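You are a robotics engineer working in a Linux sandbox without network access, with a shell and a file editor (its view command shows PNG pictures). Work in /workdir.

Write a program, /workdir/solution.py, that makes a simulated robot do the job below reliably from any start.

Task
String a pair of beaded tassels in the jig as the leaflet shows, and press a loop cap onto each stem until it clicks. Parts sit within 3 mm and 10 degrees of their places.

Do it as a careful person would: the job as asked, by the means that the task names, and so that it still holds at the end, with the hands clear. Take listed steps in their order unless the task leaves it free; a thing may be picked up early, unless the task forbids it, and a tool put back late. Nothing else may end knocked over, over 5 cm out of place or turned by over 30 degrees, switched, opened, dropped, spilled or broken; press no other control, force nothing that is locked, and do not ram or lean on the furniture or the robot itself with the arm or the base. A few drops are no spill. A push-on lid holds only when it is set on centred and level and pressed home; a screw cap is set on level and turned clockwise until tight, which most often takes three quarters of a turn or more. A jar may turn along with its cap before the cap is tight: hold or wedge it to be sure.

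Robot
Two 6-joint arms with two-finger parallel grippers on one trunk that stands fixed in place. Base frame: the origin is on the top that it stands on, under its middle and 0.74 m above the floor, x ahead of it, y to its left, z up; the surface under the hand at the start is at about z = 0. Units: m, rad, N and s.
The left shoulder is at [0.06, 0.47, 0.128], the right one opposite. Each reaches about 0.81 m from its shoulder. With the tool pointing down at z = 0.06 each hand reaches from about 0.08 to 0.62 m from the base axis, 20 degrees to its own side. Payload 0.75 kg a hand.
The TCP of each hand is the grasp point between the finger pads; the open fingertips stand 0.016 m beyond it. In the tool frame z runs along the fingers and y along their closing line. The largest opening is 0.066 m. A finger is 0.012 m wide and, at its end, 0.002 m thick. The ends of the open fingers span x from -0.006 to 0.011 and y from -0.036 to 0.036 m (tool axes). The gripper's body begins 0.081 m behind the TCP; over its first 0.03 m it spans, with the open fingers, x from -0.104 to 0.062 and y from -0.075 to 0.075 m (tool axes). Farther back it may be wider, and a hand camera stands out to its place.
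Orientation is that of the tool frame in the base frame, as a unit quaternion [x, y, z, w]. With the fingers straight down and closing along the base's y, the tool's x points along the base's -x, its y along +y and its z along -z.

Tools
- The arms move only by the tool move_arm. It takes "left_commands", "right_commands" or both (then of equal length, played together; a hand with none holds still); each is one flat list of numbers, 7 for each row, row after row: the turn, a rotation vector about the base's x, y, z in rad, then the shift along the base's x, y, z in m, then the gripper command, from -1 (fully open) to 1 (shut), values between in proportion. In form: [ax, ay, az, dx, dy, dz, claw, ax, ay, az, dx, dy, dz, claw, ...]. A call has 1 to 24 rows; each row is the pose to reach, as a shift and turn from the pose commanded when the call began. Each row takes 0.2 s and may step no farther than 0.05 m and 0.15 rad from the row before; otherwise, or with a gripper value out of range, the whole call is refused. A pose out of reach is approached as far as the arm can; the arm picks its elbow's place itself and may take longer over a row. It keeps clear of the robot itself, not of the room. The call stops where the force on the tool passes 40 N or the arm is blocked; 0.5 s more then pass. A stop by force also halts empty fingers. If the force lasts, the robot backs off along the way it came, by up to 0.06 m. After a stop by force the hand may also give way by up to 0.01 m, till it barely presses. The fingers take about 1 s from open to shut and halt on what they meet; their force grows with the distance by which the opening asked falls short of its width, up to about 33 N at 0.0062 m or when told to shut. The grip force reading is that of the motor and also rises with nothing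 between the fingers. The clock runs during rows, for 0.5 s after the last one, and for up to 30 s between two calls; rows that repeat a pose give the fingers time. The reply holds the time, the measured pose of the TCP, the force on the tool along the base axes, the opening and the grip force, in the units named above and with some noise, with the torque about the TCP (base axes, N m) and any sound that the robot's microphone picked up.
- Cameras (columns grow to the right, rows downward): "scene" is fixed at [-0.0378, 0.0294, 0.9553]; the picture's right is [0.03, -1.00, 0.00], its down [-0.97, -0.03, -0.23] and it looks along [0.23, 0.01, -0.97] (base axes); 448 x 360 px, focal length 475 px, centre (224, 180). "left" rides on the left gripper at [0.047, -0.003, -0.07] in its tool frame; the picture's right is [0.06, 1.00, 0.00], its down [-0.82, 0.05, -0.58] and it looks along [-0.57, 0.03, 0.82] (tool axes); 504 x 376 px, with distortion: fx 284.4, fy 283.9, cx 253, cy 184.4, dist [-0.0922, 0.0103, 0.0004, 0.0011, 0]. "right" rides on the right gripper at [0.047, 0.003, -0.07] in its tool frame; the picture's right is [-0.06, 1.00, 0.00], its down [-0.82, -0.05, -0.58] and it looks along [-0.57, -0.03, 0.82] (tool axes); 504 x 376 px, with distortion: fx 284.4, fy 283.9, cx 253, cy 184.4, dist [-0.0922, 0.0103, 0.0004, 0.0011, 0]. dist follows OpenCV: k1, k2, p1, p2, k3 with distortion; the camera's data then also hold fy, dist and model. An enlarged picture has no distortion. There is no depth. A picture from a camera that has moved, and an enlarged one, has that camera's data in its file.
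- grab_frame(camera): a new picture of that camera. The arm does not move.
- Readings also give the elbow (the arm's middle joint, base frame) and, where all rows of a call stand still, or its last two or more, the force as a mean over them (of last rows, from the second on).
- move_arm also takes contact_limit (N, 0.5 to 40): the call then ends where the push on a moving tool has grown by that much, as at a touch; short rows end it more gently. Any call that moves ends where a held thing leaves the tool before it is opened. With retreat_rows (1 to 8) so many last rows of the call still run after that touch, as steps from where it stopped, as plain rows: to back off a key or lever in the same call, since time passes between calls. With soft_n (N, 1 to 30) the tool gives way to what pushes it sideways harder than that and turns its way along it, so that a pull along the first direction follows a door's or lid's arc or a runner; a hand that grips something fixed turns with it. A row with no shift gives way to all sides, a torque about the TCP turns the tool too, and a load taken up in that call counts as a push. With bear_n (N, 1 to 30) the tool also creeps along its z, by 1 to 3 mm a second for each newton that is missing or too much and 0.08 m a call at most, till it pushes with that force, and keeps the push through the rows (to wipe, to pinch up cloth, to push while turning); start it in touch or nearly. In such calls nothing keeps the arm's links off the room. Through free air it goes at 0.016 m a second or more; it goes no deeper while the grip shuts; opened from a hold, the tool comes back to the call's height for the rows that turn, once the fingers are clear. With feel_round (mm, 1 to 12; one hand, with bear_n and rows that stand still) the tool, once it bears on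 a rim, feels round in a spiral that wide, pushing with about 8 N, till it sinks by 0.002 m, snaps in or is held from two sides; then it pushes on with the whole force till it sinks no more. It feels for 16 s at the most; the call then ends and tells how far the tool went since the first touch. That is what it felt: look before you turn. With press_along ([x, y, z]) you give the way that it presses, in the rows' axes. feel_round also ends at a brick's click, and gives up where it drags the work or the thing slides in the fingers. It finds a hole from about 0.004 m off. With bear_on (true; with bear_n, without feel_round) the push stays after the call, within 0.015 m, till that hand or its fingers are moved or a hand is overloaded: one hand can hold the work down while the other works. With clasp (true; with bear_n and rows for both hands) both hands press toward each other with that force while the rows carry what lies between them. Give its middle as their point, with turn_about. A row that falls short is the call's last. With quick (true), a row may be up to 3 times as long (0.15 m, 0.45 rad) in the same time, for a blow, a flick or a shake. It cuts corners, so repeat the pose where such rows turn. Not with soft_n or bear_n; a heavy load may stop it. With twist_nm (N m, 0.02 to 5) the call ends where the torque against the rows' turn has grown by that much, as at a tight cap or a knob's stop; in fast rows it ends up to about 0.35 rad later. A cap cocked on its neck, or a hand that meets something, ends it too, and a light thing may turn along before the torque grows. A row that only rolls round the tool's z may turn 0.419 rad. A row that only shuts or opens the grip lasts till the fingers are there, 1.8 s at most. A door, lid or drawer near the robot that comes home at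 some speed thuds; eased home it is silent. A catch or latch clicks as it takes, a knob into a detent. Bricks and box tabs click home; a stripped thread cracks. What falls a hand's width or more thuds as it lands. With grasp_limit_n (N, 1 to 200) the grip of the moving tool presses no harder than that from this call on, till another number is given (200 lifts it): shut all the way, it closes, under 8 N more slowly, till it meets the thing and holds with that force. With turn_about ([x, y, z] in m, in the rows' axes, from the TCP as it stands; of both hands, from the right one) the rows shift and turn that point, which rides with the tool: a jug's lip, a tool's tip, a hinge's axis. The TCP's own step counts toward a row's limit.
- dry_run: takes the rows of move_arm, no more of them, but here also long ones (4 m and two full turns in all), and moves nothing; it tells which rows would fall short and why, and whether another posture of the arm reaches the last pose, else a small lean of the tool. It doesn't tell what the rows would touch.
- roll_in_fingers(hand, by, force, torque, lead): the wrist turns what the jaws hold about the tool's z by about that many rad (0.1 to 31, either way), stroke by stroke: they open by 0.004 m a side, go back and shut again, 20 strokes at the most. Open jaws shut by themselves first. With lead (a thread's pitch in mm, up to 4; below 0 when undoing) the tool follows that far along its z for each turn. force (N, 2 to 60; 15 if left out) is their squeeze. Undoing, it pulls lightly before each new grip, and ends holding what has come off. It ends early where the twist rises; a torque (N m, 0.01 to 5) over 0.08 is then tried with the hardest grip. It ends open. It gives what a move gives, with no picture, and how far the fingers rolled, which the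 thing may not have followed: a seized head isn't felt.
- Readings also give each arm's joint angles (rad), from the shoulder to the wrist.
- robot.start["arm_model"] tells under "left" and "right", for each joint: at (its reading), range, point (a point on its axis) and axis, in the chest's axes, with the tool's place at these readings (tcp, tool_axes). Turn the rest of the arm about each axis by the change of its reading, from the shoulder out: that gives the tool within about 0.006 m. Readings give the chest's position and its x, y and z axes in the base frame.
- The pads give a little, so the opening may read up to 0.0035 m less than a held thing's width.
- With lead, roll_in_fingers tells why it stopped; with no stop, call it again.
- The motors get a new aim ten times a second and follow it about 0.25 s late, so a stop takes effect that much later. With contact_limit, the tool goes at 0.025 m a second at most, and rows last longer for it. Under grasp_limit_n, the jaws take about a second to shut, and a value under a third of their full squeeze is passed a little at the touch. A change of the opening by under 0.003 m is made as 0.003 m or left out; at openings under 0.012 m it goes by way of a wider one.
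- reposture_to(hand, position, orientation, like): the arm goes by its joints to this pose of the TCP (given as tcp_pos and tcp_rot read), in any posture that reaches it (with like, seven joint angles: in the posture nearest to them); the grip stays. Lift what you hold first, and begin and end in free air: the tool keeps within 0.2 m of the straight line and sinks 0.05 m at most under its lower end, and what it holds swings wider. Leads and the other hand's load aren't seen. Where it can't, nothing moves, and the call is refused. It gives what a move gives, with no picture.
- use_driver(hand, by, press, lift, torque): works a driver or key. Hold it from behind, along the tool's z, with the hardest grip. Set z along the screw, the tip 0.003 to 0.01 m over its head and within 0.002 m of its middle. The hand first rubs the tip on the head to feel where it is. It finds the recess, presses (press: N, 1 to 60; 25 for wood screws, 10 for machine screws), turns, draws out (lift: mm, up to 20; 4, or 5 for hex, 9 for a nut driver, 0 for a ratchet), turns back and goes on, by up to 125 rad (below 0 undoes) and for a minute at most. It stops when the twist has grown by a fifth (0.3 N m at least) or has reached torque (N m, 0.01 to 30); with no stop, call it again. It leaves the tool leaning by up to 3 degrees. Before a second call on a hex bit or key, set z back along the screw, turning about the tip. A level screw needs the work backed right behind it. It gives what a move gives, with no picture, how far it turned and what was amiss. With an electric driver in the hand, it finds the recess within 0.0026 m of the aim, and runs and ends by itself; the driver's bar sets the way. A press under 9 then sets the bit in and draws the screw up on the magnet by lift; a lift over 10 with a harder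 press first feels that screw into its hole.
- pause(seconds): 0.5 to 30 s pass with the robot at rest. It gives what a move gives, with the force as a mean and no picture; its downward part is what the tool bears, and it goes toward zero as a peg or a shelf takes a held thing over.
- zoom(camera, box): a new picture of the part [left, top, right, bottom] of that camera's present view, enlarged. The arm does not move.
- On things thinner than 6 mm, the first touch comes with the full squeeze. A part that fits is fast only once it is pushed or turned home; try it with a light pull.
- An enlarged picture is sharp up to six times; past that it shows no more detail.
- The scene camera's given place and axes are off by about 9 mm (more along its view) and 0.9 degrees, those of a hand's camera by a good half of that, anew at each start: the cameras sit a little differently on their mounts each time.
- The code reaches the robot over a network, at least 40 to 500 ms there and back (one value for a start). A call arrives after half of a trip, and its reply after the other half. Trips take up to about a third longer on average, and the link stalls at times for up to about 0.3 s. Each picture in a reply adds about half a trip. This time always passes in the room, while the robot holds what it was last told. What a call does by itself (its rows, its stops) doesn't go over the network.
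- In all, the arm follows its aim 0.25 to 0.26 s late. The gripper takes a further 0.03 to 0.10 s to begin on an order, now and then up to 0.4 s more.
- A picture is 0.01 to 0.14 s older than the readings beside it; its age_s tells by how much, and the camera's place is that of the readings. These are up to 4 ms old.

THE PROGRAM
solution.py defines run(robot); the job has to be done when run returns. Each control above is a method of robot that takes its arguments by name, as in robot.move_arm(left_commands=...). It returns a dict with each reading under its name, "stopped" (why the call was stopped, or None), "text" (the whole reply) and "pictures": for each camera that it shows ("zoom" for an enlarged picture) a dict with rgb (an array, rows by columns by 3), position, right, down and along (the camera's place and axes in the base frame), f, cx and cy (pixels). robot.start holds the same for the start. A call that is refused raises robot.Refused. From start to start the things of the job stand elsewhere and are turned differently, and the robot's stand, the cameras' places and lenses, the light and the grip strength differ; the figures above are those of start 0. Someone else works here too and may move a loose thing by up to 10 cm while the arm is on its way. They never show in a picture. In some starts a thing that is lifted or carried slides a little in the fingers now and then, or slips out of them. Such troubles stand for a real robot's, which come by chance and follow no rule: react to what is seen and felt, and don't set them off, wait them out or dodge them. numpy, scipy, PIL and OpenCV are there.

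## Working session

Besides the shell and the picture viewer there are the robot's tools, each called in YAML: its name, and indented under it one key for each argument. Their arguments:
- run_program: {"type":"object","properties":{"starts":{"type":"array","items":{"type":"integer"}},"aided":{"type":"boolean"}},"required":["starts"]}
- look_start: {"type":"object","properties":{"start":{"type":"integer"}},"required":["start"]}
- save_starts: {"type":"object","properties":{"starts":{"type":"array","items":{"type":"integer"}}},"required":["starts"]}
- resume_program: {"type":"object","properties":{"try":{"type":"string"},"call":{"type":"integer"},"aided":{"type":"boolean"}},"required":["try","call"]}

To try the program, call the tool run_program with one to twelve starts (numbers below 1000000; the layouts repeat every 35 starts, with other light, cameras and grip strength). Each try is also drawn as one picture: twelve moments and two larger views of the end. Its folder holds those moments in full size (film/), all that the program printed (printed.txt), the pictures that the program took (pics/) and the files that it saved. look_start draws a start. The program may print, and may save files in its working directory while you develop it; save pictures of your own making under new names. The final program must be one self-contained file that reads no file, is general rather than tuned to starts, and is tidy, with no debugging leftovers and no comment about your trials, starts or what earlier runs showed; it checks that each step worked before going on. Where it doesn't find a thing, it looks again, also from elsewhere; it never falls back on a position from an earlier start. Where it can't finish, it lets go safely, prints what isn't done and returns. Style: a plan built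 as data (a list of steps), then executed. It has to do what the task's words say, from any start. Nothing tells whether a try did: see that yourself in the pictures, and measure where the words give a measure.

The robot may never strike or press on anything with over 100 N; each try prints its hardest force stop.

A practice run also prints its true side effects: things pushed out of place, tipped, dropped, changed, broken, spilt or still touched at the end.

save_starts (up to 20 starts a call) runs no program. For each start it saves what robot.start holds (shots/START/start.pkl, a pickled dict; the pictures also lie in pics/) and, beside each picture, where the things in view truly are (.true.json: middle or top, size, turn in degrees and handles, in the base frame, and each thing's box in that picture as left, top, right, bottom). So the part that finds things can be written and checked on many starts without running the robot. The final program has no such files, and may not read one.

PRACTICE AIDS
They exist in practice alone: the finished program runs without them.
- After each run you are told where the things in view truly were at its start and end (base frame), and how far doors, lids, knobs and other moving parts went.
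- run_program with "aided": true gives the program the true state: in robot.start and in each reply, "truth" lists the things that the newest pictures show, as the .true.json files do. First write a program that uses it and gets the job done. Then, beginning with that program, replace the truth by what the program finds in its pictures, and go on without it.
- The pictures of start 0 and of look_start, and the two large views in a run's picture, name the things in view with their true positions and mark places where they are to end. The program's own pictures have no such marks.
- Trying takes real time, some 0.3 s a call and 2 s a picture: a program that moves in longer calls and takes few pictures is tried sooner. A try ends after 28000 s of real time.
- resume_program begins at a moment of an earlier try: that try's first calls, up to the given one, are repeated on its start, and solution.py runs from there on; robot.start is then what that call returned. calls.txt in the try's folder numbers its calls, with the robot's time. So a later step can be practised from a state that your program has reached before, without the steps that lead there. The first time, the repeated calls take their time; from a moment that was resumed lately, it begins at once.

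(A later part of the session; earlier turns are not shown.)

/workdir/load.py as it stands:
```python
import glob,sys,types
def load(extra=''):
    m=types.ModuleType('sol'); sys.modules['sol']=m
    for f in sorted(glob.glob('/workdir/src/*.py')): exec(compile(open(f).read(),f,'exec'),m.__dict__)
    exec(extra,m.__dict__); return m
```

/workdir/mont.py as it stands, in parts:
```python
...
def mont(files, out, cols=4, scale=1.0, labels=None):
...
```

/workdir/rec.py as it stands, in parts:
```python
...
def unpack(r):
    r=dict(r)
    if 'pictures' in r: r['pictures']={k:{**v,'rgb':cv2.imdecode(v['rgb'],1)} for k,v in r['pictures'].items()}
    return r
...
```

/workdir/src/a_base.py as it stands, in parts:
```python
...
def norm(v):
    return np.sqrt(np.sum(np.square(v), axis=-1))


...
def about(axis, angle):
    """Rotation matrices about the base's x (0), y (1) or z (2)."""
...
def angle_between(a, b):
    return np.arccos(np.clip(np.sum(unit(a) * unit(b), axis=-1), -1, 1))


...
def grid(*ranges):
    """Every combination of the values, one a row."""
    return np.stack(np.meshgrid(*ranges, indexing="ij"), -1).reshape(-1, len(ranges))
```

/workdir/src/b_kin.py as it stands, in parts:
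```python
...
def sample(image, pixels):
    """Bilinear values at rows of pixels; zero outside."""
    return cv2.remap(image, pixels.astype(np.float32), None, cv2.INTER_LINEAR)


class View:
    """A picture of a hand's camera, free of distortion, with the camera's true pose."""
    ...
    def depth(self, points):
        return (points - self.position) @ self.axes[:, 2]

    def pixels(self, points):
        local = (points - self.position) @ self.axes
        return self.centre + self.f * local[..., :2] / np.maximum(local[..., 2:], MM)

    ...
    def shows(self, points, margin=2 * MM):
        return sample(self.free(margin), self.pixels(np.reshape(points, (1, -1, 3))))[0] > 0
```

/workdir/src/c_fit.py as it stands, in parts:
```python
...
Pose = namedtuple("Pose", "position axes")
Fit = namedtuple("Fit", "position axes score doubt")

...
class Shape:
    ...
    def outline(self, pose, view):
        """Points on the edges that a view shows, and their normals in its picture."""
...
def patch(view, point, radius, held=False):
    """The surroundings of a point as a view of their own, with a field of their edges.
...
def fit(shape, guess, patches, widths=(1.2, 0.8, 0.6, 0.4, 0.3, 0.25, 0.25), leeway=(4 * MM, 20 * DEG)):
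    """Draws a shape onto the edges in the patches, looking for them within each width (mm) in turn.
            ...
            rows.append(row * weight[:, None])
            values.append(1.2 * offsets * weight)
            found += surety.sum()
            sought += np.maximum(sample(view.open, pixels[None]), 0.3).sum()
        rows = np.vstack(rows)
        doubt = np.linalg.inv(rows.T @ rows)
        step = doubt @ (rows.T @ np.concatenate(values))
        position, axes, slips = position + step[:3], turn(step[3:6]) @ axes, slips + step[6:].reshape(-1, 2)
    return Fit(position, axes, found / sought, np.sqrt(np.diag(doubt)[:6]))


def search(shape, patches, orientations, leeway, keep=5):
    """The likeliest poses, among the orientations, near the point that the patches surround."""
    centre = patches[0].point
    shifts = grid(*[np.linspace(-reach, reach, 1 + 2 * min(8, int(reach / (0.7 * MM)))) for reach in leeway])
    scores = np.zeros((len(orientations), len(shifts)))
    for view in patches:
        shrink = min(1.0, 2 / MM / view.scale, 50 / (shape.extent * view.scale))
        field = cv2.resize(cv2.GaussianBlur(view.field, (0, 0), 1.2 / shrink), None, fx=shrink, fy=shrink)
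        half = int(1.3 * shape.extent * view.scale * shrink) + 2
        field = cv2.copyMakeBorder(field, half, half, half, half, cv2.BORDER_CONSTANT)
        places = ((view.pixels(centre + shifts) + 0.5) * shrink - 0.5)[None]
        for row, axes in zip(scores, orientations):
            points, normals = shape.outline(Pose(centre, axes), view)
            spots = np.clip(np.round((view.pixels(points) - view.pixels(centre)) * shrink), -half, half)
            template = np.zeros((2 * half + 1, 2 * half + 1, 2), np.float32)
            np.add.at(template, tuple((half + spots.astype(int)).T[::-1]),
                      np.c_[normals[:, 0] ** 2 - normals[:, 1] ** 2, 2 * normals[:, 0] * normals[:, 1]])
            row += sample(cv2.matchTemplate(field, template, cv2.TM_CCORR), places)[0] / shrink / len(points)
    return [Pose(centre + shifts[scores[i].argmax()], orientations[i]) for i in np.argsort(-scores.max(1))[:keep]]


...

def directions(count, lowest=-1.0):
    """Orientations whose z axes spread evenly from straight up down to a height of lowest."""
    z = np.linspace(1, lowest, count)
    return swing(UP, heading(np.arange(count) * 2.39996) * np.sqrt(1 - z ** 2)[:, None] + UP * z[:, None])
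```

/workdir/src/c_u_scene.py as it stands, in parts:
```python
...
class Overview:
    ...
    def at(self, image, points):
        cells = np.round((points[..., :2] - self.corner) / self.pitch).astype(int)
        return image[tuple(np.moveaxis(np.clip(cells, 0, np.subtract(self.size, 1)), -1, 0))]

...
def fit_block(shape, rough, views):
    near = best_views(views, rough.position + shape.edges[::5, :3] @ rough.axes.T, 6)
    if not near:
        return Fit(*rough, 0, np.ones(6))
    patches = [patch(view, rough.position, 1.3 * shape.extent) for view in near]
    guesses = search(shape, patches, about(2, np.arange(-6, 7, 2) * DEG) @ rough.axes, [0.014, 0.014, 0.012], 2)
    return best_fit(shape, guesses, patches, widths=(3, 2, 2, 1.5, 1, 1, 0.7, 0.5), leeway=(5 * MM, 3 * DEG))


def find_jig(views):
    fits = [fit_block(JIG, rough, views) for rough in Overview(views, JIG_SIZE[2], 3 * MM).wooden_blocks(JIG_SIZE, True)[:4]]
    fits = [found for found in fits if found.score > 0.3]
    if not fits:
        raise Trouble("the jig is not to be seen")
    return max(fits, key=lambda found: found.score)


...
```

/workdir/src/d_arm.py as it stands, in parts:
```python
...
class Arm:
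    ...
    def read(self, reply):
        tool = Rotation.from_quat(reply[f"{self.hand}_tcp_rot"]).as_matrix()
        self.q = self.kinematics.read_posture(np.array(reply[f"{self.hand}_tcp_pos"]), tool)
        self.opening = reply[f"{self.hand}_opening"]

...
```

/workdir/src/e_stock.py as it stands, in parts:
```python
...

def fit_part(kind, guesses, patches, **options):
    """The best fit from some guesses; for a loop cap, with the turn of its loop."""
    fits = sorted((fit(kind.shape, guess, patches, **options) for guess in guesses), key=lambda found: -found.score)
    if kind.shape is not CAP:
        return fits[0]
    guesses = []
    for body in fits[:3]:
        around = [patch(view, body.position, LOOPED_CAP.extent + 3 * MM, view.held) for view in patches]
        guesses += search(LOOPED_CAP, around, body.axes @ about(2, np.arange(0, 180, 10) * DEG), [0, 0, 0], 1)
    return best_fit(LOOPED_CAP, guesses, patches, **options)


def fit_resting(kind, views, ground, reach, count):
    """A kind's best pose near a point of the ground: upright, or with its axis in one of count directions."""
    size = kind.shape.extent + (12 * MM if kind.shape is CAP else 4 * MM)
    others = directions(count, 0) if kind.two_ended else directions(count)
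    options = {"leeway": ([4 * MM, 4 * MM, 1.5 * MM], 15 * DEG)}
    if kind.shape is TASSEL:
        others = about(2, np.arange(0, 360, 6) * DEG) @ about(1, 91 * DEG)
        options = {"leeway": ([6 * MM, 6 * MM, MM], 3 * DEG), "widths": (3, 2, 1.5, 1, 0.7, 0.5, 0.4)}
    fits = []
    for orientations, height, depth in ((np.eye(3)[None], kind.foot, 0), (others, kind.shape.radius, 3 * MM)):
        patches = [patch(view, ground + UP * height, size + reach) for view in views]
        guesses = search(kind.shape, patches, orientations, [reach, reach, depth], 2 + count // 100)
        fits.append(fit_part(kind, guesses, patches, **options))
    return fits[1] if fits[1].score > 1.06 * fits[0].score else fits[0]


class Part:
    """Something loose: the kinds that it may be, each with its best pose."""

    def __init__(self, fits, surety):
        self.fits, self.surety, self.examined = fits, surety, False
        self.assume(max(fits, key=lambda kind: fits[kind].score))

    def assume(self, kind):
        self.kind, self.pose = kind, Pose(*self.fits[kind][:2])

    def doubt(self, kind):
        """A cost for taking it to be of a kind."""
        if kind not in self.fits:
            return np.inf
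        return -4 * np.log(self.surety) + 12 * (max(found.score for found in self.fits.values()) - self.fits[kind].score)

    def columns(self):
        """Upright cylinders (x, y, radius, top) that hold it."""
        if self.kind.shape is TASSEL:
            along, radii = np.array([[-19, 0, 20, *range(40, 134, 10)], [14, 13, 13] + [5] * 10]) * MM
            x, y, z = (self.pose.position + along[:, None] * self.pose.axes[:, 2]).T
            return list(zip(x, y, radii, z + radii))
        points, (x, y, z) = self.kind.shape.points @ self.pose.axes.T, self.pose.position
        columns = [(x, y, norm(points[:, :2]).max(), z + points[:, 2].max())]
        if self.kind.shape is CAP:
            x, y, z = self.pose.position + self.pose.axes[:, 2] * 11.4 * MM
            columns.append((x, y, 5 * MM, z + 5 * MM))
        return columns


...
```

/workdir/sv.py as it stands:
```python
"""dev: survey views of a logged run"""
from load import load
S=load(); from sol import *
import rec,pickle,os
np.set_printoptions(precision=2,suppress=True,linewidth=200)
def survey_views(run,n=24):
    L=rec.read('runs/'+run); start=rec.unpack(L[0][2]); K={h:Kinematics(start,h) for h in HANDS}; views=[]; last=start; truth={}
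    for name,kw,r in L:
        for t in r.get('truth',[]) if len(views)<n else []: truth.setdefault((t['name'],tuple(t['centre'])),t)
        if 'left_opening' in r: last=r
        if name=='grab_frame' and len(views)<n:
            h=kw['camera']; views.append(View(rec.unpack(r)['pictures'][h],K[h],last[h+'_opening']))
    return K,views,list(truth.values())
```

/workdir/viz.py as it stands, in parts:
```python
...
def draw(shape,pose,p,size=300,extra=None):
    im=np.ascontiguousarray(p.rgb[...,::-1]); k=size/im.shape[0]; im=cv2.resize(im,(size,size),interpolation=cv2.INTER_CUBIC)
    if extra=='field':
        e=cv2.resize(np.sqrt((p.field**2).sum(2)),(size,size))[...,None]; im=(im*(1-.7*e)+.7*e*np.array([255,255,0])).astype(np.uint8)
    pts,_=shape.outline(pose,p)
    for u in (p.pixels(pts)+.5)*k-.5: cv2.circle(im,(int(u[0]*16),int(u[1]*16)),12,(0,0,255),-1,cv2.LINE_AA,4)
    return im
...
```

View /workdir/start0/pics/000_scene.png

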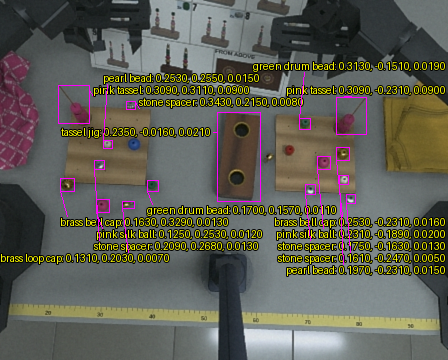

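```bash
cd /workdir && cat t_fit.py viz.py mont.py exp2.py; tail -n +8 tmp/o1.txt | cut -c1-150 | head -50; du -sh runs/*; cat tab.py
```

```text
from sv import *
from viz import *
from mont import mont
import time,sys
def shots_of(run):
    K,views,T=survey_views(run); P,ag=calibrate(list(K.values()),views); L=rec.read('runs/'+run); Z=[]
    for n,kw,r in L:
        if 'left_opening' in r: last=r
        if n=='zoom' and 'pictures' in r: Z.append(View(rec.unpack(r)['pictures']['zoom'],K[kw['camera']],last[kw['camera']+'_opening']))
    out=[]
    for t in T:
        if t['name'] not in NAMES: continue
        c=np.array(t['centre'])+[0,0,.004]
        V=[v for v in Z if v.f>1200 and norm(v.pixels(c)-np.array(v.rgb.shape[1::-1])/2)<130 and v.shows(c)[0]]
        if V: out.append((t,c,V))
    return out
if __name__=='__main__':
  ims=[];lab=[];res=[]
  for run in ['009_start1','009_start15']:
    for t,c,V in shots_of(run):
        name=NAMES[t['name']]; sh=SHAPES[name]; t0=time.time()
        Ps=[patch(v,c,sh.extent+12*MM) for v in V]
        G=search(sh,Ps,directions(140) if 'cap' in name else directions(70,0),[9*MM,9*MM,6*MM])
        f=max((fit(sh,g,Ps) for g in G),key=lambda f:f.score)
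        print(run[4:],name,len(V),t['tilt'],'->',round(angle_between(f.axes[:,2],UP)/DEG),(f.position-t['centre'])*1e3,round(f.score,2),f.doubt[:3]*1e3,round(time.time()-t0,1))
        res.append((name,f,V))
        ims.append(draw(sh,f,patch(V[0],f.position,sh.extent+4*MM),260,'field')); lab.append(name)
  pickle.dump(res,open('tmp/fits.pkl','wb')); o=np.argsort(lab,kind='stable')
  mont([ims[i] for i in o],'tmp/m.png',7)
import cv2,numpy as np
def draw(shape,pose,p,size=300,extra=None):
    im=np.ascontiguousarray(p.rgb[...,::-1]); k=size/im.shape[0]; im=cv2.resize(im,(size,size),interpolation=cv2.INTER_CUBIC)
    if extra=='field':
        e=cv2.resize(np.sqrt((p.field**2).sum(2)),(size,size))[...,None]; im=(im*(1-.7*e)+.7*e*np.array([255,255,0])).astype(np.uint8)
    pts,_=shape.outline(pose,p)
    for u in (p.pixels(pts)+.5)*k-.5: cv2.circle(im,(int(u[0]*16),int(u[1]*16)),12,(0,0,255),-1,cv2.LINE_AA,4)
    return im
NAMES={'brass bell cap':'bell cap','pink silk ball':'silk ball','blue silk ball':'silk ball','stone spacer':'spacer','green drum bead':'drum bead','red drum bead':'drum bead','pearl bead':'pearl','brass loop cap':'loop cap'}
import sys, cv2, numpy as np
def mont(files, out, cols=4, scale=1.0, labels=None):
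    ims=[cv2.imread(f) if isinstance(f,str) else f for f in files]
    h=max(i.shape[0] for i in ims); w=max(i.shape[1] for i in ims)
    rows=(len(ims)+cols-1)//cols
    M=np.zeros((rows*h,cols*w,3),np.uint8)
    for k,i in enumerate(ims):
        r,c=divmod(k,cols); M[r*h:r*h+i.shape[0],c*w:c*w+i.shape[1]]=i
        if labels: cv2.putText(M,str(labels[k]),(c*w+4,r*h+18),0,0.55,(0,255,255),1,cv2.LINE_AA)
    if scale!=1: M=cv2.resize(M,None,fx=scale,fy=scale,interpolation=cv2.INTER_AREA if scale<1 else cv2.INTER_CUBIC)
    cv2.imwrite(out,M)
if __name__=='__main__':
    mont(sys.argv[4:],sys.argv[1],int(sys.argv[2]),float(sys.argv[3]),[f.split('/')[-1][:-4] for f in sys.argv[4:]])
from load import load
S=load(); from sol import *
import pickle
np.set_printoptions(precision=2,suppress=True,linewidth=220)
SURVEY=[(0.23,0.14,0.24,70,35,5),(0.22,0.36,0.24,60,35,-25),(0.14,0.22,0.24,20,30,0),(0.14,0.16,0.22,-20,-15,-10),(0.33,0.18,0.24,-40,-5,-5),(0.22,0.25,0.22,-50,-35,0),(0.19,0.36,0.24,-60,5,0),(0.31,0.35,0.24,-80,25,10),(0.33,0.22,0.24,-100,30,20),(0.25,0.38,0.24,-130,35,0),(0.23,0.15,0.24,-170,35,10),(0.24,0.24,0.24,-190,30,0)]
def ik(a,p,R,seed=None):
    q=a.kinematics.solve(np.array(p),R,a.aim if seed is None else seed); assert q is not None; return q
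def goto(A,ps):
    x,y,z,yaw,pitch,roll=ps
    play_together({a:a.paced([ik(a,[x,y*a.side,z],tool_axes(yaw*DEG*a.side,pitch*DEG,roll*DEG*a.side))]) for a in A})
def survey(A):
    views=[]
    goto(A,(0.25,0.22,0.26,0,0,0))
    for ps in SURVEY:
        goto(A,ps); views+=[a.look() for a in A]
    P,ag=calibrate([a.kinematics for a in A],views); print('cal',len(P),ag)
    return views,P
def main(robot):
    A=L,R=[Arm(robot,h) for h in HANDS]
    views,P=survey(A); truth={}; shots=[]
    def note(r):
        for t in r.get('truth',[]): truth[t['name'],tuple(t['centre'])]=t
    for a in A: note(robot.grab_frame(camera=a.hand))
    note(robot.start)
    for ps in [(0.24,0.24,0.22,-190,30,0),(0.26,0.2,0.21,-100,20,0),(0.19,0.33,0.22,-60,5,0),(0.16,0.24,0.22,10,30,0)]:
        goto(A,ps)
        for a in A:
            v=a.look(); note(robot.last); m=finger_mask(v,2*MM)
            for t in list(truth.values()):
                c=np.array(t['centre']); u=v.pixels(c)
                if 'leaflet' in t['name'] or (c[1]*a.side<0 and 'jig' not in t['name']) or (u<20).any() or (u>v.size-20).any() or m[int(u[1]),int(u[0])]: continue
                w=42 if t['size'][2]<0.03 else 110
                shots.append((t,a.look([u[0]-w,u[1]-w*.75,u[0]+w,u[1]+w*.75]),a.hand))
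    goto(A,(0.14,0.14,0.22,0,25,0)); fing=[]
    for j in (WIDEST,0.035,0.012):
        for a in A: a.jaws=j
        play_together({a:[a.aim] for a in A})
        for a in A:
            v=a.look([140,70,360,200] if j>0.05 else [180,100,320,190]); fing.append((a.hand,v))
    pickle.dump((views,P,truth,shots,fing),open('data.pkl','wb'))
   green drum bead 0.71 {'drum ': 0.28} tilt 0->25 [ 2. -1.  1.]
   brass loop cap 0.63 {'bell ': 0.31, 'loop ': 0.31} tilt 90->23 [3. 5. 3.]
   stone spacer 0.62 {'stone': 0.27, 'pearl': 0.32} tilt 47->72 [-1.  0.  1.]
   FALSE 0.55 {'stone': 0.27, 'pearl': 0.48} [328. 565.  11.]
   FALSE 0.43 {'stone': 0.22, 'pearl': 0.29} [293. -51.   9.]
   FALSE 0.32 {'stone': 0.25, 'pearl': 0.21} [169.  55.   6.]
   FALSE 0.31 {'stone': 0.21, 'pearl': 0.23} [  93. -374.    6.]
009_start15 29 15 missed [] 32 
   pink silk ball 1.00 {'tasse': 0.16, 'silk ': 0.68} tilt 0->64 [ 1. -0. -2.]
   pink silk ball 1.00 {'tasse': 0.22, 'silk ': 0.68} tilt 0->78 [ 0. -1. -1.]
   brass bell cap 1.00 {'bell ': 0.53, 'loop ': 0.21} tilt 35->126 [ 2.  3. -4.]
   FALSE 1.00 {'bell ': 0.43, 'loop ': 0.27} [-19. -86.  12.]
   FALSE 1.00 {'spare': 0.71} [303. 248.  19.]
   FALSE 0.96 {'bell ': 0.39, 'loop ': 0.17} [-22. 349.  16.]
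   FALSE 0.95 {'spare': 0.38} [308. -74.  19.]
   pearl bead 0.94 {'stone': 0.35, 'pearl': 0.53} tilt 46->84 [-1. -1.  0.]
   FALSE 0.91 {'bell ': 0.37, 'loop ': 0.15} [-23. 321.  14.]
   FALSE 0.91 {'bell ': 0.37, 'loop ': 0.14} [-24. 272.  12.]
   FALSE 0.80 {'bell ': 0.21, 'loop ': 0.32} [ 304. -158.   12.]
   FALSE 0.74 {'stone': 0.37, 'pearl': 0.26} [481. 292.  12.]
   FALSE 0.68 {'stone': 0.34, 'pearl': 0.32} [ 408. -531.   12.]
   brass loop cap 0.63 {'bell ': 0.24, 'loop ': 0.28} tilt 90->172 [ 3.  4. -8.]
   FALSE 0.61 {'bell ': 0.32, 'loop ': 0.3} [-22. 151.  10.]
   FALSE 0.42 {'stone': 0.33, 'pearl': 0.23} [ 421. -524.    6.]
   FALSE 0.35 {'stone': 0.21, 'pearl': 0.2} [ 560. -535.    6.]
   FALSE 0.35 {'stone': 0.21, 'pearl': 0.18} [ 96. 371.   8.]
   FALSE 0.31 {'stone': 0.18, 'pearl': 0.18} [ 499. -537.   12.]
010_start12 27 15 missed [] 30 
   pink tassel 1.00 {'tasse': 0.52, 'silk ': 0.4} tilt 0->0 [-4.  1. -0.]
   pink silk ball 1.00 {'tasse': 0.28, 'silk ': 0.72} tilt 0->72 [-3.  1. -1.]
   pink silk ball 1.00 {'tasse': 0.24, 'silk ': 0.7} tilt 0->80 [ 1. -2. -1.]
   FALSE 1.00 {'spare': 0.69} [304. 154.  19.]
   pearl bead 1.00 {'stone': 0.33, 'pearl': 0.42} tilt 0->82 [-3. -1. -2.]
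   FALSE 0.98 {'bell ': 0.42, 'loop ': 0.31} [-20. -56.   9.]
   FALSE 0.96 {'bell ': 0.38, 'loop ': 0.24} [-18. 177.  15.]
   FALSE 0.95 {'bell ': 0.38, 'loop ': 0.15} [-25. 346.  16.]
   FALSE 0.93 {'bell ': 0.37, 'loop ': 0.16} [-23. 252.  16.]
   FALSE 0.74 {'spare': 0.3} [ 306. -163.   23.]
   FALSE 0.70 {'bell ': 0.28, 'loop ': 0.25} [-17. 130.  15.]
   FALSE 0.70 {'bell ': 0.25, 'loop ': 0.28} [ 241. -171.   10.]
   brass loop cap 0.67 {'bell ': 0.28, 'loop ': 0.3} tilt 90->137 [ 8. -0. -7.]
   FALSE 0.59 {'stone': 0.38, 'pearl': 0.25} [339.  93.   8.]
   FALSE 0.51 {'stone': 0.21, 'pearl': 0.22} [257. -56.  10.]
   FALSE 0.41 {'stone': 0.26, 'pearl': 0.29} [ 164. -428.   11.]
   FALSE 0.34 {'stone': 0.17, 'pearl': 0.2} [254.  82.  13.]
010_start7 21 15 missed [] 28 
   pink silk ball 1.00 {'tasse': 0.24, 'silk ': 0.71} tilt 0->83 [ 0.  0. -3.]
   pink silk ball 1.00 {'tasse': 0.16, 'silk ': 0.69} tilt 0->86 [-0. -1. -1.]
   FALSE 1.00 {'spare': 0.67} [248. 148.  17.]
   pearl bead 0.89 {'stone': 0.34, 'pearl': 0.52} tilt 0->87 [-0. -0. -0.]
812K	runs/002_start1
6.6M	runs/004_start8
12M	runs/005_start0
68M	runs/006_start0
69M	runs/006_start8
24M	runs/007_start2
19M	runs/008_start1
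19M	runs/008_start15
20M	runs/008_start22
19M	runs/008_start3
102M	runs/009_start1
78M	runs/009_start15
5.1M	runs/010_start10
19M	runs/010_start11
19M	runs/010_start12
5.4M	runs/010_start4
17M	runs/010_start5
5.3M	runs/010_start6
18M	runs/010_start7
5.3M	runs/010_start9
5.4M	runs/011_start1
5.6M	runs/012_start3
33M	runs/013_start19
38M	runs/014_start19
import json,glob,collections,numpy as np
allp=collections.defaultdict(list)
L={}
for i in range(35):
    seen={}
    for c in ('scene','left','right'):
        for x in json.load(open(f'shots/{i}/pics/000_{c}.true.json'))['things']:
            seen[(x['name'],tuple(x['centre']))]=x
    L[i]=list(seen.values())
    for x in L[i]: allp[x['name']].append((i,x))
if __name__=='__main__':
  for n,v in allp.items():
    c=np.array([x['centre'] for i,x in v])
    print(n,len(v),v[0][1]['size'],'x',c[:,0].min(),c[:,0].max(),'y',c[:,1].min(),c[:,1].max(), 'absy min',abs(c[:,1]).min())
    print('   ',sorted(collections.Counter((x['tilt'],x['centre'][2]) for i,x in v).items()))
  print([(i,len(L[i])) for i in L])
  for i in L:
    j=[x for x in L[i] if x['name']=='tassel jig'][0]
    print(i,j['centre'][:2],j['yaw'],[(x['centre'][:2],x['tilt']) for x in L[i] if x['name']=='pink tassel'])
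```

```bash
cd /workdir && python3 tab.py | head -22 | cut -c1-900; cat > mk_near.py <<'E'
from sv import *
NM={'pink tassel':'tassel','brass bell cap':'bell cap','pink silk ball':'silk ball','blue silk ball':'spare bead','stone spacer':'stone spacer','green drum bead':'drum bead','red drum bead':'spare bead','pearl bead':'pearl','brass loop cap':'loop cap'}
out=[]
for run in ['009_start1','009_start15','014_start19']:
    Kp,views,T,P,*_=pickle.load(open(f'tmp/{run}.pkl','rb')); jig=find_jig(views); off=(jig.position-[t for t in T if 'jig' in t['name']][0]['centre'])*[1,1,0]
    L=rec.read('runs/'+run)
    for n,kw,r in L:
        if 'left_opening' in r: last=r
        if n=='zoom' and 'pictures' in r:
            v=View(rec.unpack(r)['pictures']['zoom'],Kp[kw['camera']],last[kw['camera']+'_opening'])
            for t in T:
                c=np.array(t['centre'])+off
                if t['name'] in NM and 'tassel' not in t['name'] and v.depth(c)>.05 and norm(v.pixels(c)-np.array(v.rgb.shape[1::-1])/2)<90 and v.shows(c)[0] and (v.f>1200 or v.depth(c)<.14):
                    out.append((run,NM[t['name']],t['tilt'],c,v))
    print(run,len(out))
pickle.dump(out,open('tmp/near.pk','wb'))
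import collections; print(collections.Counter((o[1],o[2]) for o in out)); print(np.round([o[4].depth(o[3]) for o in out],2))
E
python3 mk_near.py
```

```text
tassel jig 35 [0.17, 0.07, 0.042] x 0.185 0.326 y -0.101 0.149 absy min 0.002
    [((0, 0.021), 35)]
pink tassel 70 [0.026, 0.026, 0.164] x 0.307 0.362 y -0.331 0.361 absy min 0.168
    [((0, 0.09), 70)]
brass bell cap 70 [0.025, 0.025, 0.016] x 0.162 0.379 y -0.367 0.387 absy min 0.098
    [((0, 0.008), 1), ((0, 0.016), 61), ((26, 0.012), 1), ((28, 0.012), 1), ((29, 0.013), 3), ((32, 0.013), 2), ((35, 0.013), 1)]
pink silk ball 69 [0.026, 0.026, 0.023] x 0.125 0.424 y -0.313 0.318 absy min 0.032
    [((0, 0.012), 5), ((0, 0.02), 59), ((1, 0.02), 1), ((180, 0.012), 4)]
stone spacer 137 [0.018, 0.018, 0.009] x 0.081 0.395 y -0.281 0.395 absy min 0.03
    [((0, 0.005), 34), ((0, 0.013), 78), ((34, 0.008), 4), ((35, 0.008), 4), ((36, 0.008), 1), ((38, 0.009), 1), ((41, 0.009), 3), ((43, 0.009), 2), ((44, 0.009), 2), ((47, 0.009), 4), ((90, 0.009), 4)]
green drum bead 69 [0.02, 0.02, 0.022] x 0.143 0.424 y -0.324 0.387 absy min 0.044
    [((0, 0.011), 5), ((0, 0.019), 48), ((1, 0.02), 1), ((90, 0.01), 11), ((180, 0.011), 4)]
pearl bead 63 [0.017, 0.017, 0.014] x 0.041 0.406 y -0.353 0.353 absy min 0.102
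    [((0, 0.007), 17), ((0, 0.015), 36), ((82, 0.008), 1), ((114, 0.008), 2), ((134, 0.008), 3), ((180, 0.007), 4)]
brass loop cap 43 [0.013, 0.013, 0.024] x 0.131 0.354 y -0.225 0.371 absy min 0.056
    [((0, 0.02), 6), ((63, 0.011), 1), ((67, 0.011), 1), ((70, 0.01), 1), ((74, 0.01), 1), ((90, 0.006), 2), ((90, 0.007), 10), ((90, 0.014), 1), ((90, 0.015), 18), ((123, 0.01), 1), ((125, 0.01), 1)]
blue silk ball 2 [0.026, 0.026, 0.023] x 0.253 0.303 y 0.149 0.199 absy min 0.149
    [((0, 0.02), 2)]
red drum bead 1 [0.02, 0.02, 0.022] x 0.255 0.255 y -0.133 -0.133 absy min 0.133
    [((0, 0.019), 1)]
tassel leaflet 1 [0.42, 0.193, 0.265] x 0.485 0.485 y 0.027 0.027 absy min 0.027
    [((0, 0.133), 1)]
009_start1 49
009_start15 83
014_start19 90
Counter({('stone spacer', 0): 20, ('silk ball', 0): 12, ('drum bead', 0): 9, ('pearl', 0): 7, ('bell cap', 0): 6, ('loop cap', 90): 6, ('loop cap', 0): 5, ('pearl', 134): 5, ('spare bead', 0): 4, ('bell cap', 29): 4, ('bell cap', 35): 4, ('stone spacer', 35): 3, ('drum bead', 90): 2, ('stone spacer', 34): 2, ('drum bead', 180): 1})
[0.28 0.27 0.3  0.28 0.28 0.31 0.28 0.27 0.3  0.29 0.28 0.3  0.29 0.24 0.28 0.26 0.27 0.26 0.26 0.28 0.3  0.27 0.3  0.28 0.28 0.31 0.26 0.36 0.37 0.32 0.32 0.31 0.33 0.36 0.41 0.3  0.35 0.29 0.29
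 0.29 0.29 0.3  0.28 0.28 0.28 0.3  0.29 0.29 0.29 0.27 0.28 0.28 0.3  0.28 0.29 0.27 0.29 0.24 0.26 0.26 0.28 0.3  0.31 0.27 0.27 0.29 0.29 0.36 0.25 0.25 0.34 0.35 0.38 0.43 0.42 0.32 0.3  0.3
 0.29 0.3  0.3  0.3  0.3  0.12 0.12 0.12 0.12 0.12 0.12 0.12]
```

```bash
cd /workdir && ls runs/002_start1 runs/002_start1/pics runs/004_start8 runs/004_start8/pics runs/005_start0/pics | head -70; cat runs/014_start19/dev.txt | tail -40 | cut -c1-220
```

```text
runs/002_start1:
pics

runs/002_start1/pics:
000_left.json
000_left.png
000_right.json
000_right.png
000_scene.json
000_scene.png

runs/004_start8:
calls.txt
film
film.png
pics
printed.txt
solution.py

runs/004_start8/pics:
000_left.json
000_left.png
000_right.json
000_right.png
000_scene.json
000_scene.png
001_zoom.json
001_zoom.png
003_scene.json
003_scene.png
004_zoom.json
004_zoom.png
005_zoom.json
005_zoom.png
006_zoom.json
006_zoom.png
007_zoom.json
007_zoom.png
008_zoom.json
008_zoom.png
009_zoom.json
009_zoom.png

runs/005_start0/pics:
000_left.json
000_left.png
000_right.json
000_right.png
000_scene.json
000_scene.png
003_left.json
003_left.png
006_left.json
006_left.png
008_left.json
008_left.png
009_zoom.json
009_zoom.png
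011_left.json
011_left.png
012_zoom.json
012_zoom.png
015_left.json
015_left.png
016_zoom.json
016_zoom.png
018_left.json
018_left.png
019_zoom.json
019_zoom.png
[180 274s] shut opening 12.5 force 11.7 [ 5.8 -0.5 14. ]
[183 277s] held loop cap #37 score 0.65 at [ 6.4 -0.3 13.2] moved [ 0.5  0.2 -0.8] turned 2 tilt 178 
[184 277s] target  #38 score 0.68 at [300.2  66.7 177.9] moved [ 0.  -0.1  0. ] turned 3 tilt 3 
[187 282s] hover miss [ 0.1 -0.6  1. ] F [8.5, -14.9, 5.1] op 12.2  []
[189 285s] down miss [-0.1  0.6 -2.2] F [6.1, -10.5, 5.2] op 12.0  []
[189 285s]    d 7 lag [-0.5  0.  -7.4  2.1  4.3  3.4] ['stopped', 'text', 'clock', 'truth', 'pictures']
[190 286s] down miss [-0.4  0.  -1.1] F [9.0, -15.7, 5.4] op 12.0  []
[190 286s]    d 10 lag [-0.   0.7 -4.6 -1.6  3.4  3.6] ['stopped', 'text', 'clock', 'truth', 'pictures']
[191 286s] [('pink', 0, -1, 96, 0), ('bell', -1, -1, 84, 0), ('silk', 0, -1, 103, 0), ('stone', 0, 0, 119, 0), ('drum', 0, -1, 135, 0), ('stone', 0, -1, 150, 0), ('pearl', 0, -1, 162, 0), ('loop', 0, -1, 183, 1)]
[192 288s] down miss [-0.2 -0.2  1.6] F [6.4, -14.4, 4.8] op 12.0  []
[192 288s]    d 13 lag [-0.4  6.  -4.  -0.5  5.3  1.6] ['stopped', 'text', 'clock', 'truth', 'pictures']
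[193 289s] down miss [-0.3 -0.1  4.5] F [8.5, -13.7, 8.0] op 12.0  []
[193 289s]    d 16 lag [-0.7  9.8 -0.2  0.1  1.7  3. ] ['stopped', 'text', 'clock', 'truth', 'pictures']
[194 291s] down miss [-0.3 -0.   7.5] F [6.8, -12.2, 8.3] op 12.0  []
[194 291s]    d 19 lag [-0.4 17.  -1.7 -0.8  4.2  3.2] ['stopped', 'text', 'clock', 'truth', 'pictures']
[195 291s] [('pink', 0, -1, 96, 0), ('bell', -1, -1, 84, 0), ('silk', 0, -1, 103, 0), ('stone', 0, -1, 119, 0), ('drum', 0, -1, 135, 0), ('stone', 0, -1, 150, 0), ('pearl', 0, -1, 162, 0), ('loop', 0, -1, 183, 1)]
[196 292s] down miss [-0.4  0.1 10.2] F [5.5, -10.8, 11.9] op 12.0  []
[196 292s]    d 22 lag [ 0.3 21.2  0.9 -2.2  1.7  2.2] ['stopped', 'text', 'clock', 'truth', 'pictures']
[197 294s] down miss [-0.2 -0.2 13. ] F [5.5, -11.0, 13.0] op 12.0  []
[197 294s]    d 25 lag [-0.2 27.   1.2 -1.1  3.5  4.5] ['stopped', 'text', 'clock', 'truth', 'pictures']
[198 295s] down miss [ 0.2 -0.7 16. ] F [5.4, -10.2, 15.5] op 12.0  []
[198 295s]    d 28 lag [ 0.3 31.6  3.6 -2.   4.7  5. ] ['stopped', 'text', 'clock', 'truth', 'pictures']
[199 295s] [('pink', 0, -1, 96, 1), ('bell', 0, -1, 84, 1), ('silk', 0, -2, 103, 1), ('stone', 1, -1, 119, 1), ('drum', 0, -2, 135, 1), ('stone', 0, -2, 150, 1), ('pearl', 1, -2, 162, 1), ('loop', 1, -2, 182, 2)]
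[200 297s] down miss [ 0.6 -0.5 18.3] F [0.7, -3.3, 18.4] op 12.0  ['heard: snap']
[200 297s]    d 31 lag [ 0.8 37.   3.  -1.2  5.9  5.4] ['stopped', 'text', 'clock', 'heard', 'truth', 'pictures']
[201 298s] down miss [ 1.4 -1.4 21.1] F [4.0, -6.4, 22.7] op 12.0  []
[201 298s]    d 34 lag [ 0.  37.8 10.8  1.6  3.   6.2] ['stopped', 'text', 'clock', 'truth', 'pictures']
[202 300s] down miss [ 2.2 -2.3 24.1] F [3.3, -8.0, 26.5] op 12.0  []
[202 300s]    d 37 lag [ 0.8 42.5 13.3  1.   6.   6.9] ['stopped', 'text', 'clock', 'truth', 'pictures']
[203 300s] [('pink', 2, -3, 96, 1), ('bell', 1, -2, 84, 1), ('silk', 1, -3, 103, 1), ('stone', 2, -3, 119, 1), ('drum', 2, -3, 134, 1), ('stone', 2, -3, 150, 1), ('pearl', 3, -4, 161, 1), ('loop', 2, -4, 181, 2)]
[204 301s] down miss [ 1.8 -1.6 25.1] F [4.5, -8.2, 26.0] op 12.0  []
[204 301s]    d 40 lag [ 0.8 46.2 11.1  1.   4.5  6.7] ['stopped', 'text', 'clock', 'truth', 'pictures']
[205 302s] down miss [ 1.8 -2.2 26.6] F [2.2, -5.3, 26.7] op 12.0  []
[205 302s]    d 43 lag [-0.  46.4 15.6  1.3  1.7  5.9] ['stopped', 'text', 'clock', 'truth', 'pictures']
[206 304s] down miss [ 1.3 -1.8 25.6] F [3.4, -7.4, 26.8] op 11.8  []
[206 304s]    d 46 lag [-0.4 47.7 10.4  1.   3.7  6.8] ['stopped', 'text', 'clock', 'truth', 'pictures']
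[207 304s] [('pink', 1, -2, 96, 1), ('bell', 0, -2, 84, 1), ('silk', 1, -3, 103, 1), ('stone', 2, -2, 119, 1), ('drum', 1, -3, 135, 1), ('stone', 2, -3, 150, 1), ('pearl', 2, -4, 162, 1), ('loop', 1, -3, 181, 3)]
[208 306s] down miss [ 1.7 -3.  28.3] F [2.3, -6.6, 34.6] op 12.0  []
[208 306s]    d 49 lag [-0.4 50.7 14.2  0.2  5.   5.2] ['stopped', 'text', 'clock', 'truth', 'pictures']
[213 311s] done #45 [('pink', 0, -1, 96, 0), ('bell', 0, -1, 84, 0), ('silk', 0, -1, 103, 0), ('stone', 1, -1, 119, 0), ('drum', 0, -1, 135, 0), ('stone', 0, -1, 150, 0), ('pearl', 1, -1, 162, 0), ('loop', 0, -1, 182, 0)
```

```bash
cd /workdir && python3 mont.py tmp/m.png 3 1 runs/005_start0/pics/*zoom.png runs/004_start8/pics/00[1458]_zoom.png; ls runs/005_start0/pics | tail -12
```

```text
011_left.json
011_left.png
012_zoom.json
012_zoom.png
015_left.json
015_left.png
016_zoom.json
016_zoom.png
018_left.json
018_left.png
019_zoom.json
019_zoom.png
```

View /workdir/tmp/m.png

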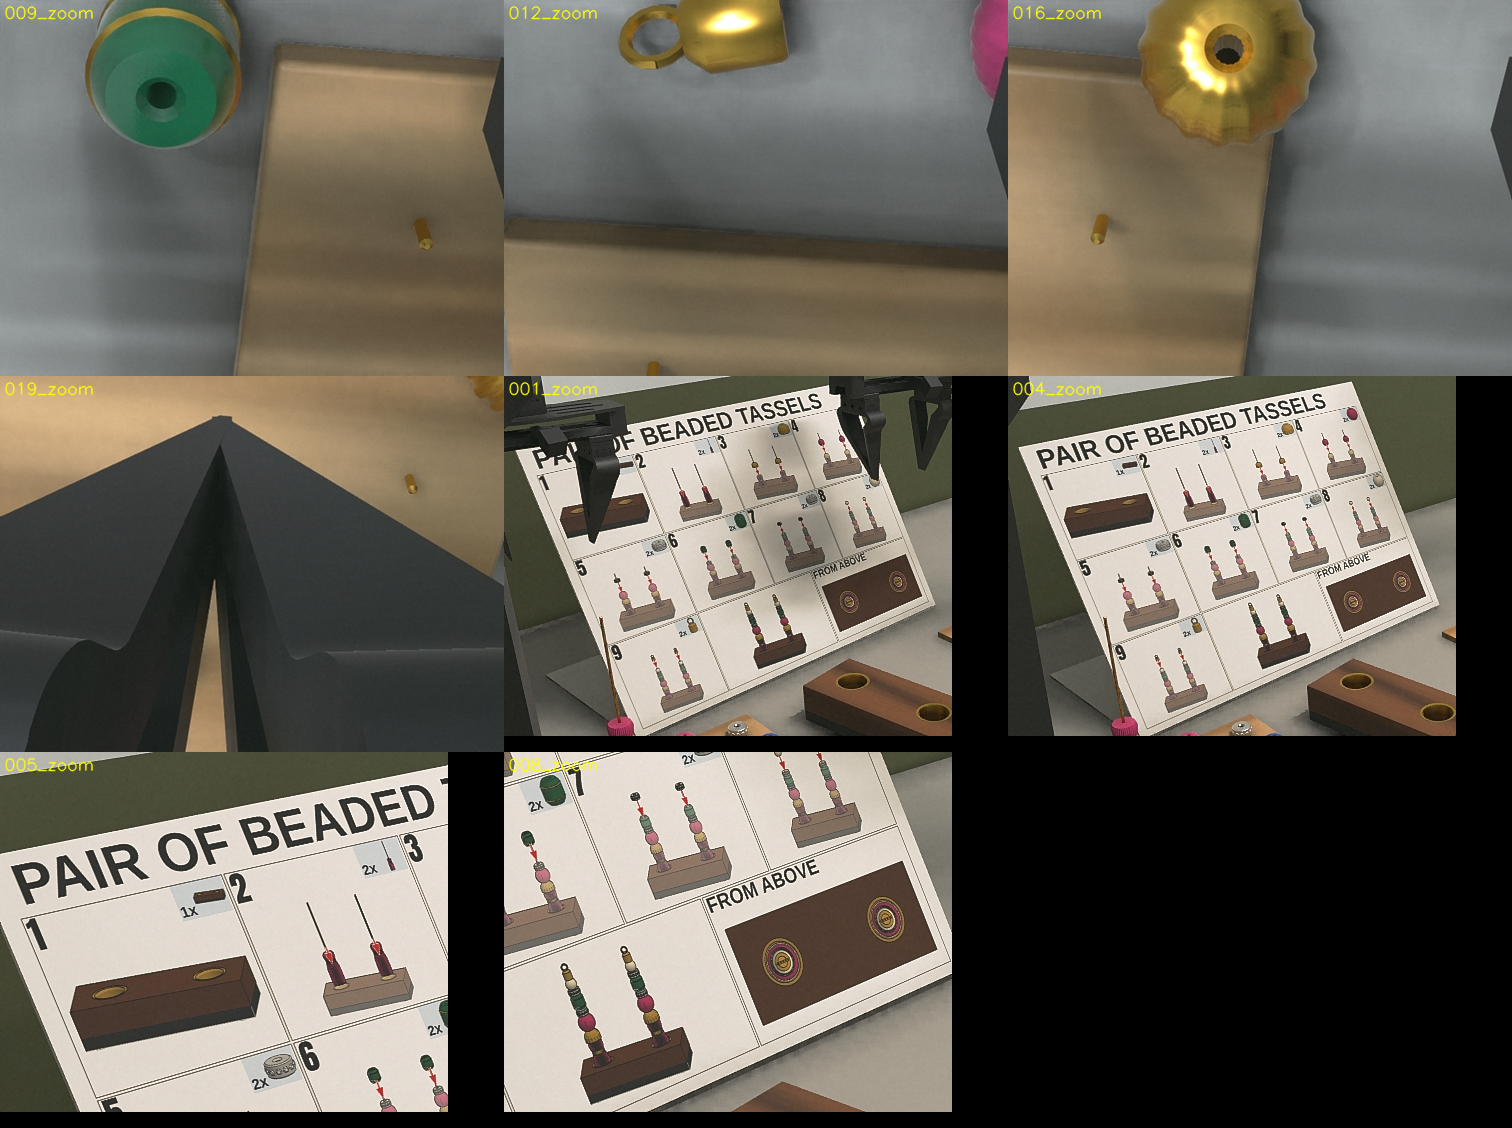

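```bash
cd /workdir && python3 - <<'E'
import re
p='src/c_fit.py'; s=open(p).read()
s=s.replace('''Fit = namedtuple("Fit", "position axes score doubt")''','''# score: the share of a shape's edges that were found; evidence: how many more than chance would give.
Fit = namedtuple("Fit", "position axes score evidence doubt")
CHANCE = 0.25''')
s=s.replace('''    return Fit(position, axes, found / sought, np.sqrt(np.diag(doubt)[:6]))''','''    return Fit(position, axes, found / sought, found - CHANCE * sought, np.sqrt(np.diag(doubt)[:6]))''')
old=s[s.index('def search('):s.index('def directions')]
new='''def search(shape, patches, orientations, leeway, keep=5, heights=0.0):
    """The likeliest poses near the point that the patches surround, each orientation raised by its height."""
    centres = patches[0].point + np.outer(np.broadcast_to(heights, len(orientations)), UP)
    shifts = grid(*[np.linspace(-reach, reach, 1 + 2 * min(10, int(reach / (0.6 * MM)))) for reach in leeway])
    scores = np.zeros((len(orientations), len(shifts)))
    for view in patches:
        shrink = min(1.0, 2.5 / MM / view.scale, 50 / (shape.extent * view.scale))
        field = cv2.resize(cv2.GaussianBlur(view.field, (0, 0), 1.2 / shrink), None, fx=shrink, fy=shrink)
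        half = int(1.3 * shape.extent * view.scale * shrink) + 2
        field = cv2.copyMakeBorder(field, half, half, half, half, cv2.BORDER_CONSTANT)
        for row, centre, axes in zip(scores, centres, orientations):
            points, normals = shape.outline(Pose(centre, axes), view)
            spots = np.clip(np.round((view.pixels(points) - view.pixels(centre)) * shrink), -half, half)
            template = np.zeros((2 * half + 1, 2 * half + 1, 2), np.float32)
            np.add.at(template, tuple((half + spots.astype(int)).T[::-1]),
                      np.c_[normals[:, 0] ** 2 - normals[:, 1] ** 2, 2 * normals[:, 0] * normals[:, 1]])
            places = ((view.pixels(centre + shifts) + 0.5) * shrink - 0.5)[None]
            matches = sample(cv2.matchTemplate(field, template, cv2.TM_CCORR), places)[0]
            row += matches / shrink / np.sqrt(len(points))
    return [Pose(centres[i] + shifts[scores[i].argmax()], orientations[i]) for i in np.argsort(-scores.max(1))[:keep]]


def best_fit(shape, guesses, patches, **options):
    return max((fit(shape, guess, patches, **options) for guess in guesses), key=lambda found: found.evidence)


'''
s=s.replace(old,new); open(p,'w').write(s)
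p='src/c_u_scene.py'; s=open(p).read()
s=s.replace("return Fit(*rough, 0, np.ones(6))","return Fit(*rough, 0, 0, np.ones(6))"); open(p,'w').write(s)
p='src/e_stock.py'; s=open(p).read()
old=s[s.index('def fit_part('):s.index('class Part')]
new='''def fit_part(kind, guesses, patches, **options):
    """The best fit from some guesses; for a loop cap, with the turn of its loop."""
    if kind.shape is not CAP:
        return best_fit(kind.shape, guesses, patches, **options)
    looped = []
    for body in (fit(CAP, guess, patches, **options) for guess in guesses):
        for axes in (body.axes, body.axes @ about(0, np.pi)):
            around = [patch(view, body.position, LOOPED_CAP.extent + 3 * MM, view.held) for view in patches]
            looped += search(LOOPED_CAP, around, axes @ about(2, np.arange(0, 180, 12) * DEG), [0, 0, 0], 1)
    return best_fit(LOOPED_CAP, looped, patches, **options)


def fit_resting(kind, views, ground, reach, count):
    """A kind's best pose near a point of the ground: upright, or with its axis in one of count directions."""
    others = directions(count, 0) if kind.two_ended else directions(count)
    options = {"leeway": ([4 * MM, 4 * MM, 1.5 * MM], 15 * DEG)}
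    if kind.shape is TASSEL:
        others = about(2, np.arange(0, 360, 6) * DEG) @ about(1, 91 * DEG)
        options = {"leeway": ([6 * MM, 6 * MM, MM], 3 * DEG), "widths": (3, 2, 1.5, 1, 0.7, 0.5, 0.4)}
    size = kind.shape.extent + (12 * MM if kind.shape is CAP else 5 * MM)
    patches, fits = [patch(view, ground + UP * kind.foot, size + reach) for view in views], []
    for orientations in (np.eye(3)[None], others):
        heights = -(orientations[:, 2] @ kind.shape.points.T).min(1) - kind.foot
        guesses = search(kind.shape, patches, orientations, [reach, reach, 0], 2 + count // 80, heights)
        fits.append(fit_part(kind, guesses, patches, **options))
    return fits[1] if fits[1].evidence > fits[0].evidence + 2 * len(views) else fits[0]


'''
s=s.replace(old,new); open(p,'w').write(s)
E
cat > t_near.py <<'E'
from sv import *
from viz import *
from mont import mont
import sys,time
D=pickle.load(open(sys.argv[1],'rb')); ims=[]; bad=0; t0=time.time(); only=sys.argv[2:] 
for i,(run,nm,tilt,c,v) in enumerate(D):
    k=KINDS[nm]
    if nm=='spare bead' or only and not any(o in nm for o in only): continue
    g=c*[1,1,0]+UP*(.008 if c[2]>k.foot+.0065+(.005 if nm=='loop cap' and tilt==0 else 0) else 0)
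    F={kk:fit_resting(kk,[v],g,7*MM,300) for kk in KINDS.values() if kk.colour==k.colour and kk.shape is not TASSEL}
    b=max(F,key=lambda kk:F[kk].evidence); f=F[k]; tl=angle_between(f.axes[:,2],UP)/DEG; tt=tilt
    if k.two_ended: tl,tt=min(tl,180-tl),min(tt,180-tt)
    ok=b is k and abs(tl-tt)<9; bad+=not ok
    if not ok or len(D)<40:
        print(i,run[4:],nm,tilt,'->',round(tl),{kk.name[:5]:(round(float(x.score),2),round(x.evidence)) for kk,x in F.items()},((f.position-c)*1e3).round(),(f.doubt[3:5]/DEG).round(1))
        im=draw(LOOPED_CAP if k.shape is CAP else k.shape,f,patch(v,f.position,k.shape.extent+(9 if k.shape is CAP else 4)*MM),220); cv2.putText(im,f'{i} {tilt}>{tl:.0f}',(3,14),0,.5,(0,255,255),1); ims.append(im)
print('bad',bad,'of',len(D),round(time.time()-t0)); ims and mont(ims[:42],'tmp/m.png',7)
E
python3 t_near.py tmp/near.pk
```

```text
6 start1 loop cap 90 -> 122 {'bell ': (0.28, 2), 'loop ': (0.68, 41)} [-2. -4. -2.] [2. 1.]
47 start1 stone spacer 0 -> 15 {'stone': (0.57, 36), 'pearl': (0.47, 20)} [ 1. -1.  2.] [1.9 1.5]
53 start15 bell cap 35 -> 154 {'bell ': (0.41, 13), 'loop ': (0.26, 1)} [ 1.  3. -6.] [2.7 2.3]
59 start15 bell cap 35 -> 166 {'bell ': (0.46, 17), 'loop ': (0.23, -2)} [-1.  2. -7.] [2.2 1.8]
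70 start15 bell cap 35 -> 157 {'bell ': (0.46, 18), 'loop ': (0.28, 3)} [-1.  1. -6.] [2.6 2.8]
80 start15 loop cap 90 -> 139 {'bell ': (0.31, 4), 'loop ': (0.57, 31)} [ 4.  5. -3.] [1.4 1.4]
81 start15 bell cap 35 -> 171 {'bell ': (0.45, 17), 'loop ': (0.25, 0)} [-1.  1. -6.] [1.9 1.8]
bad 7 of 90 173
```

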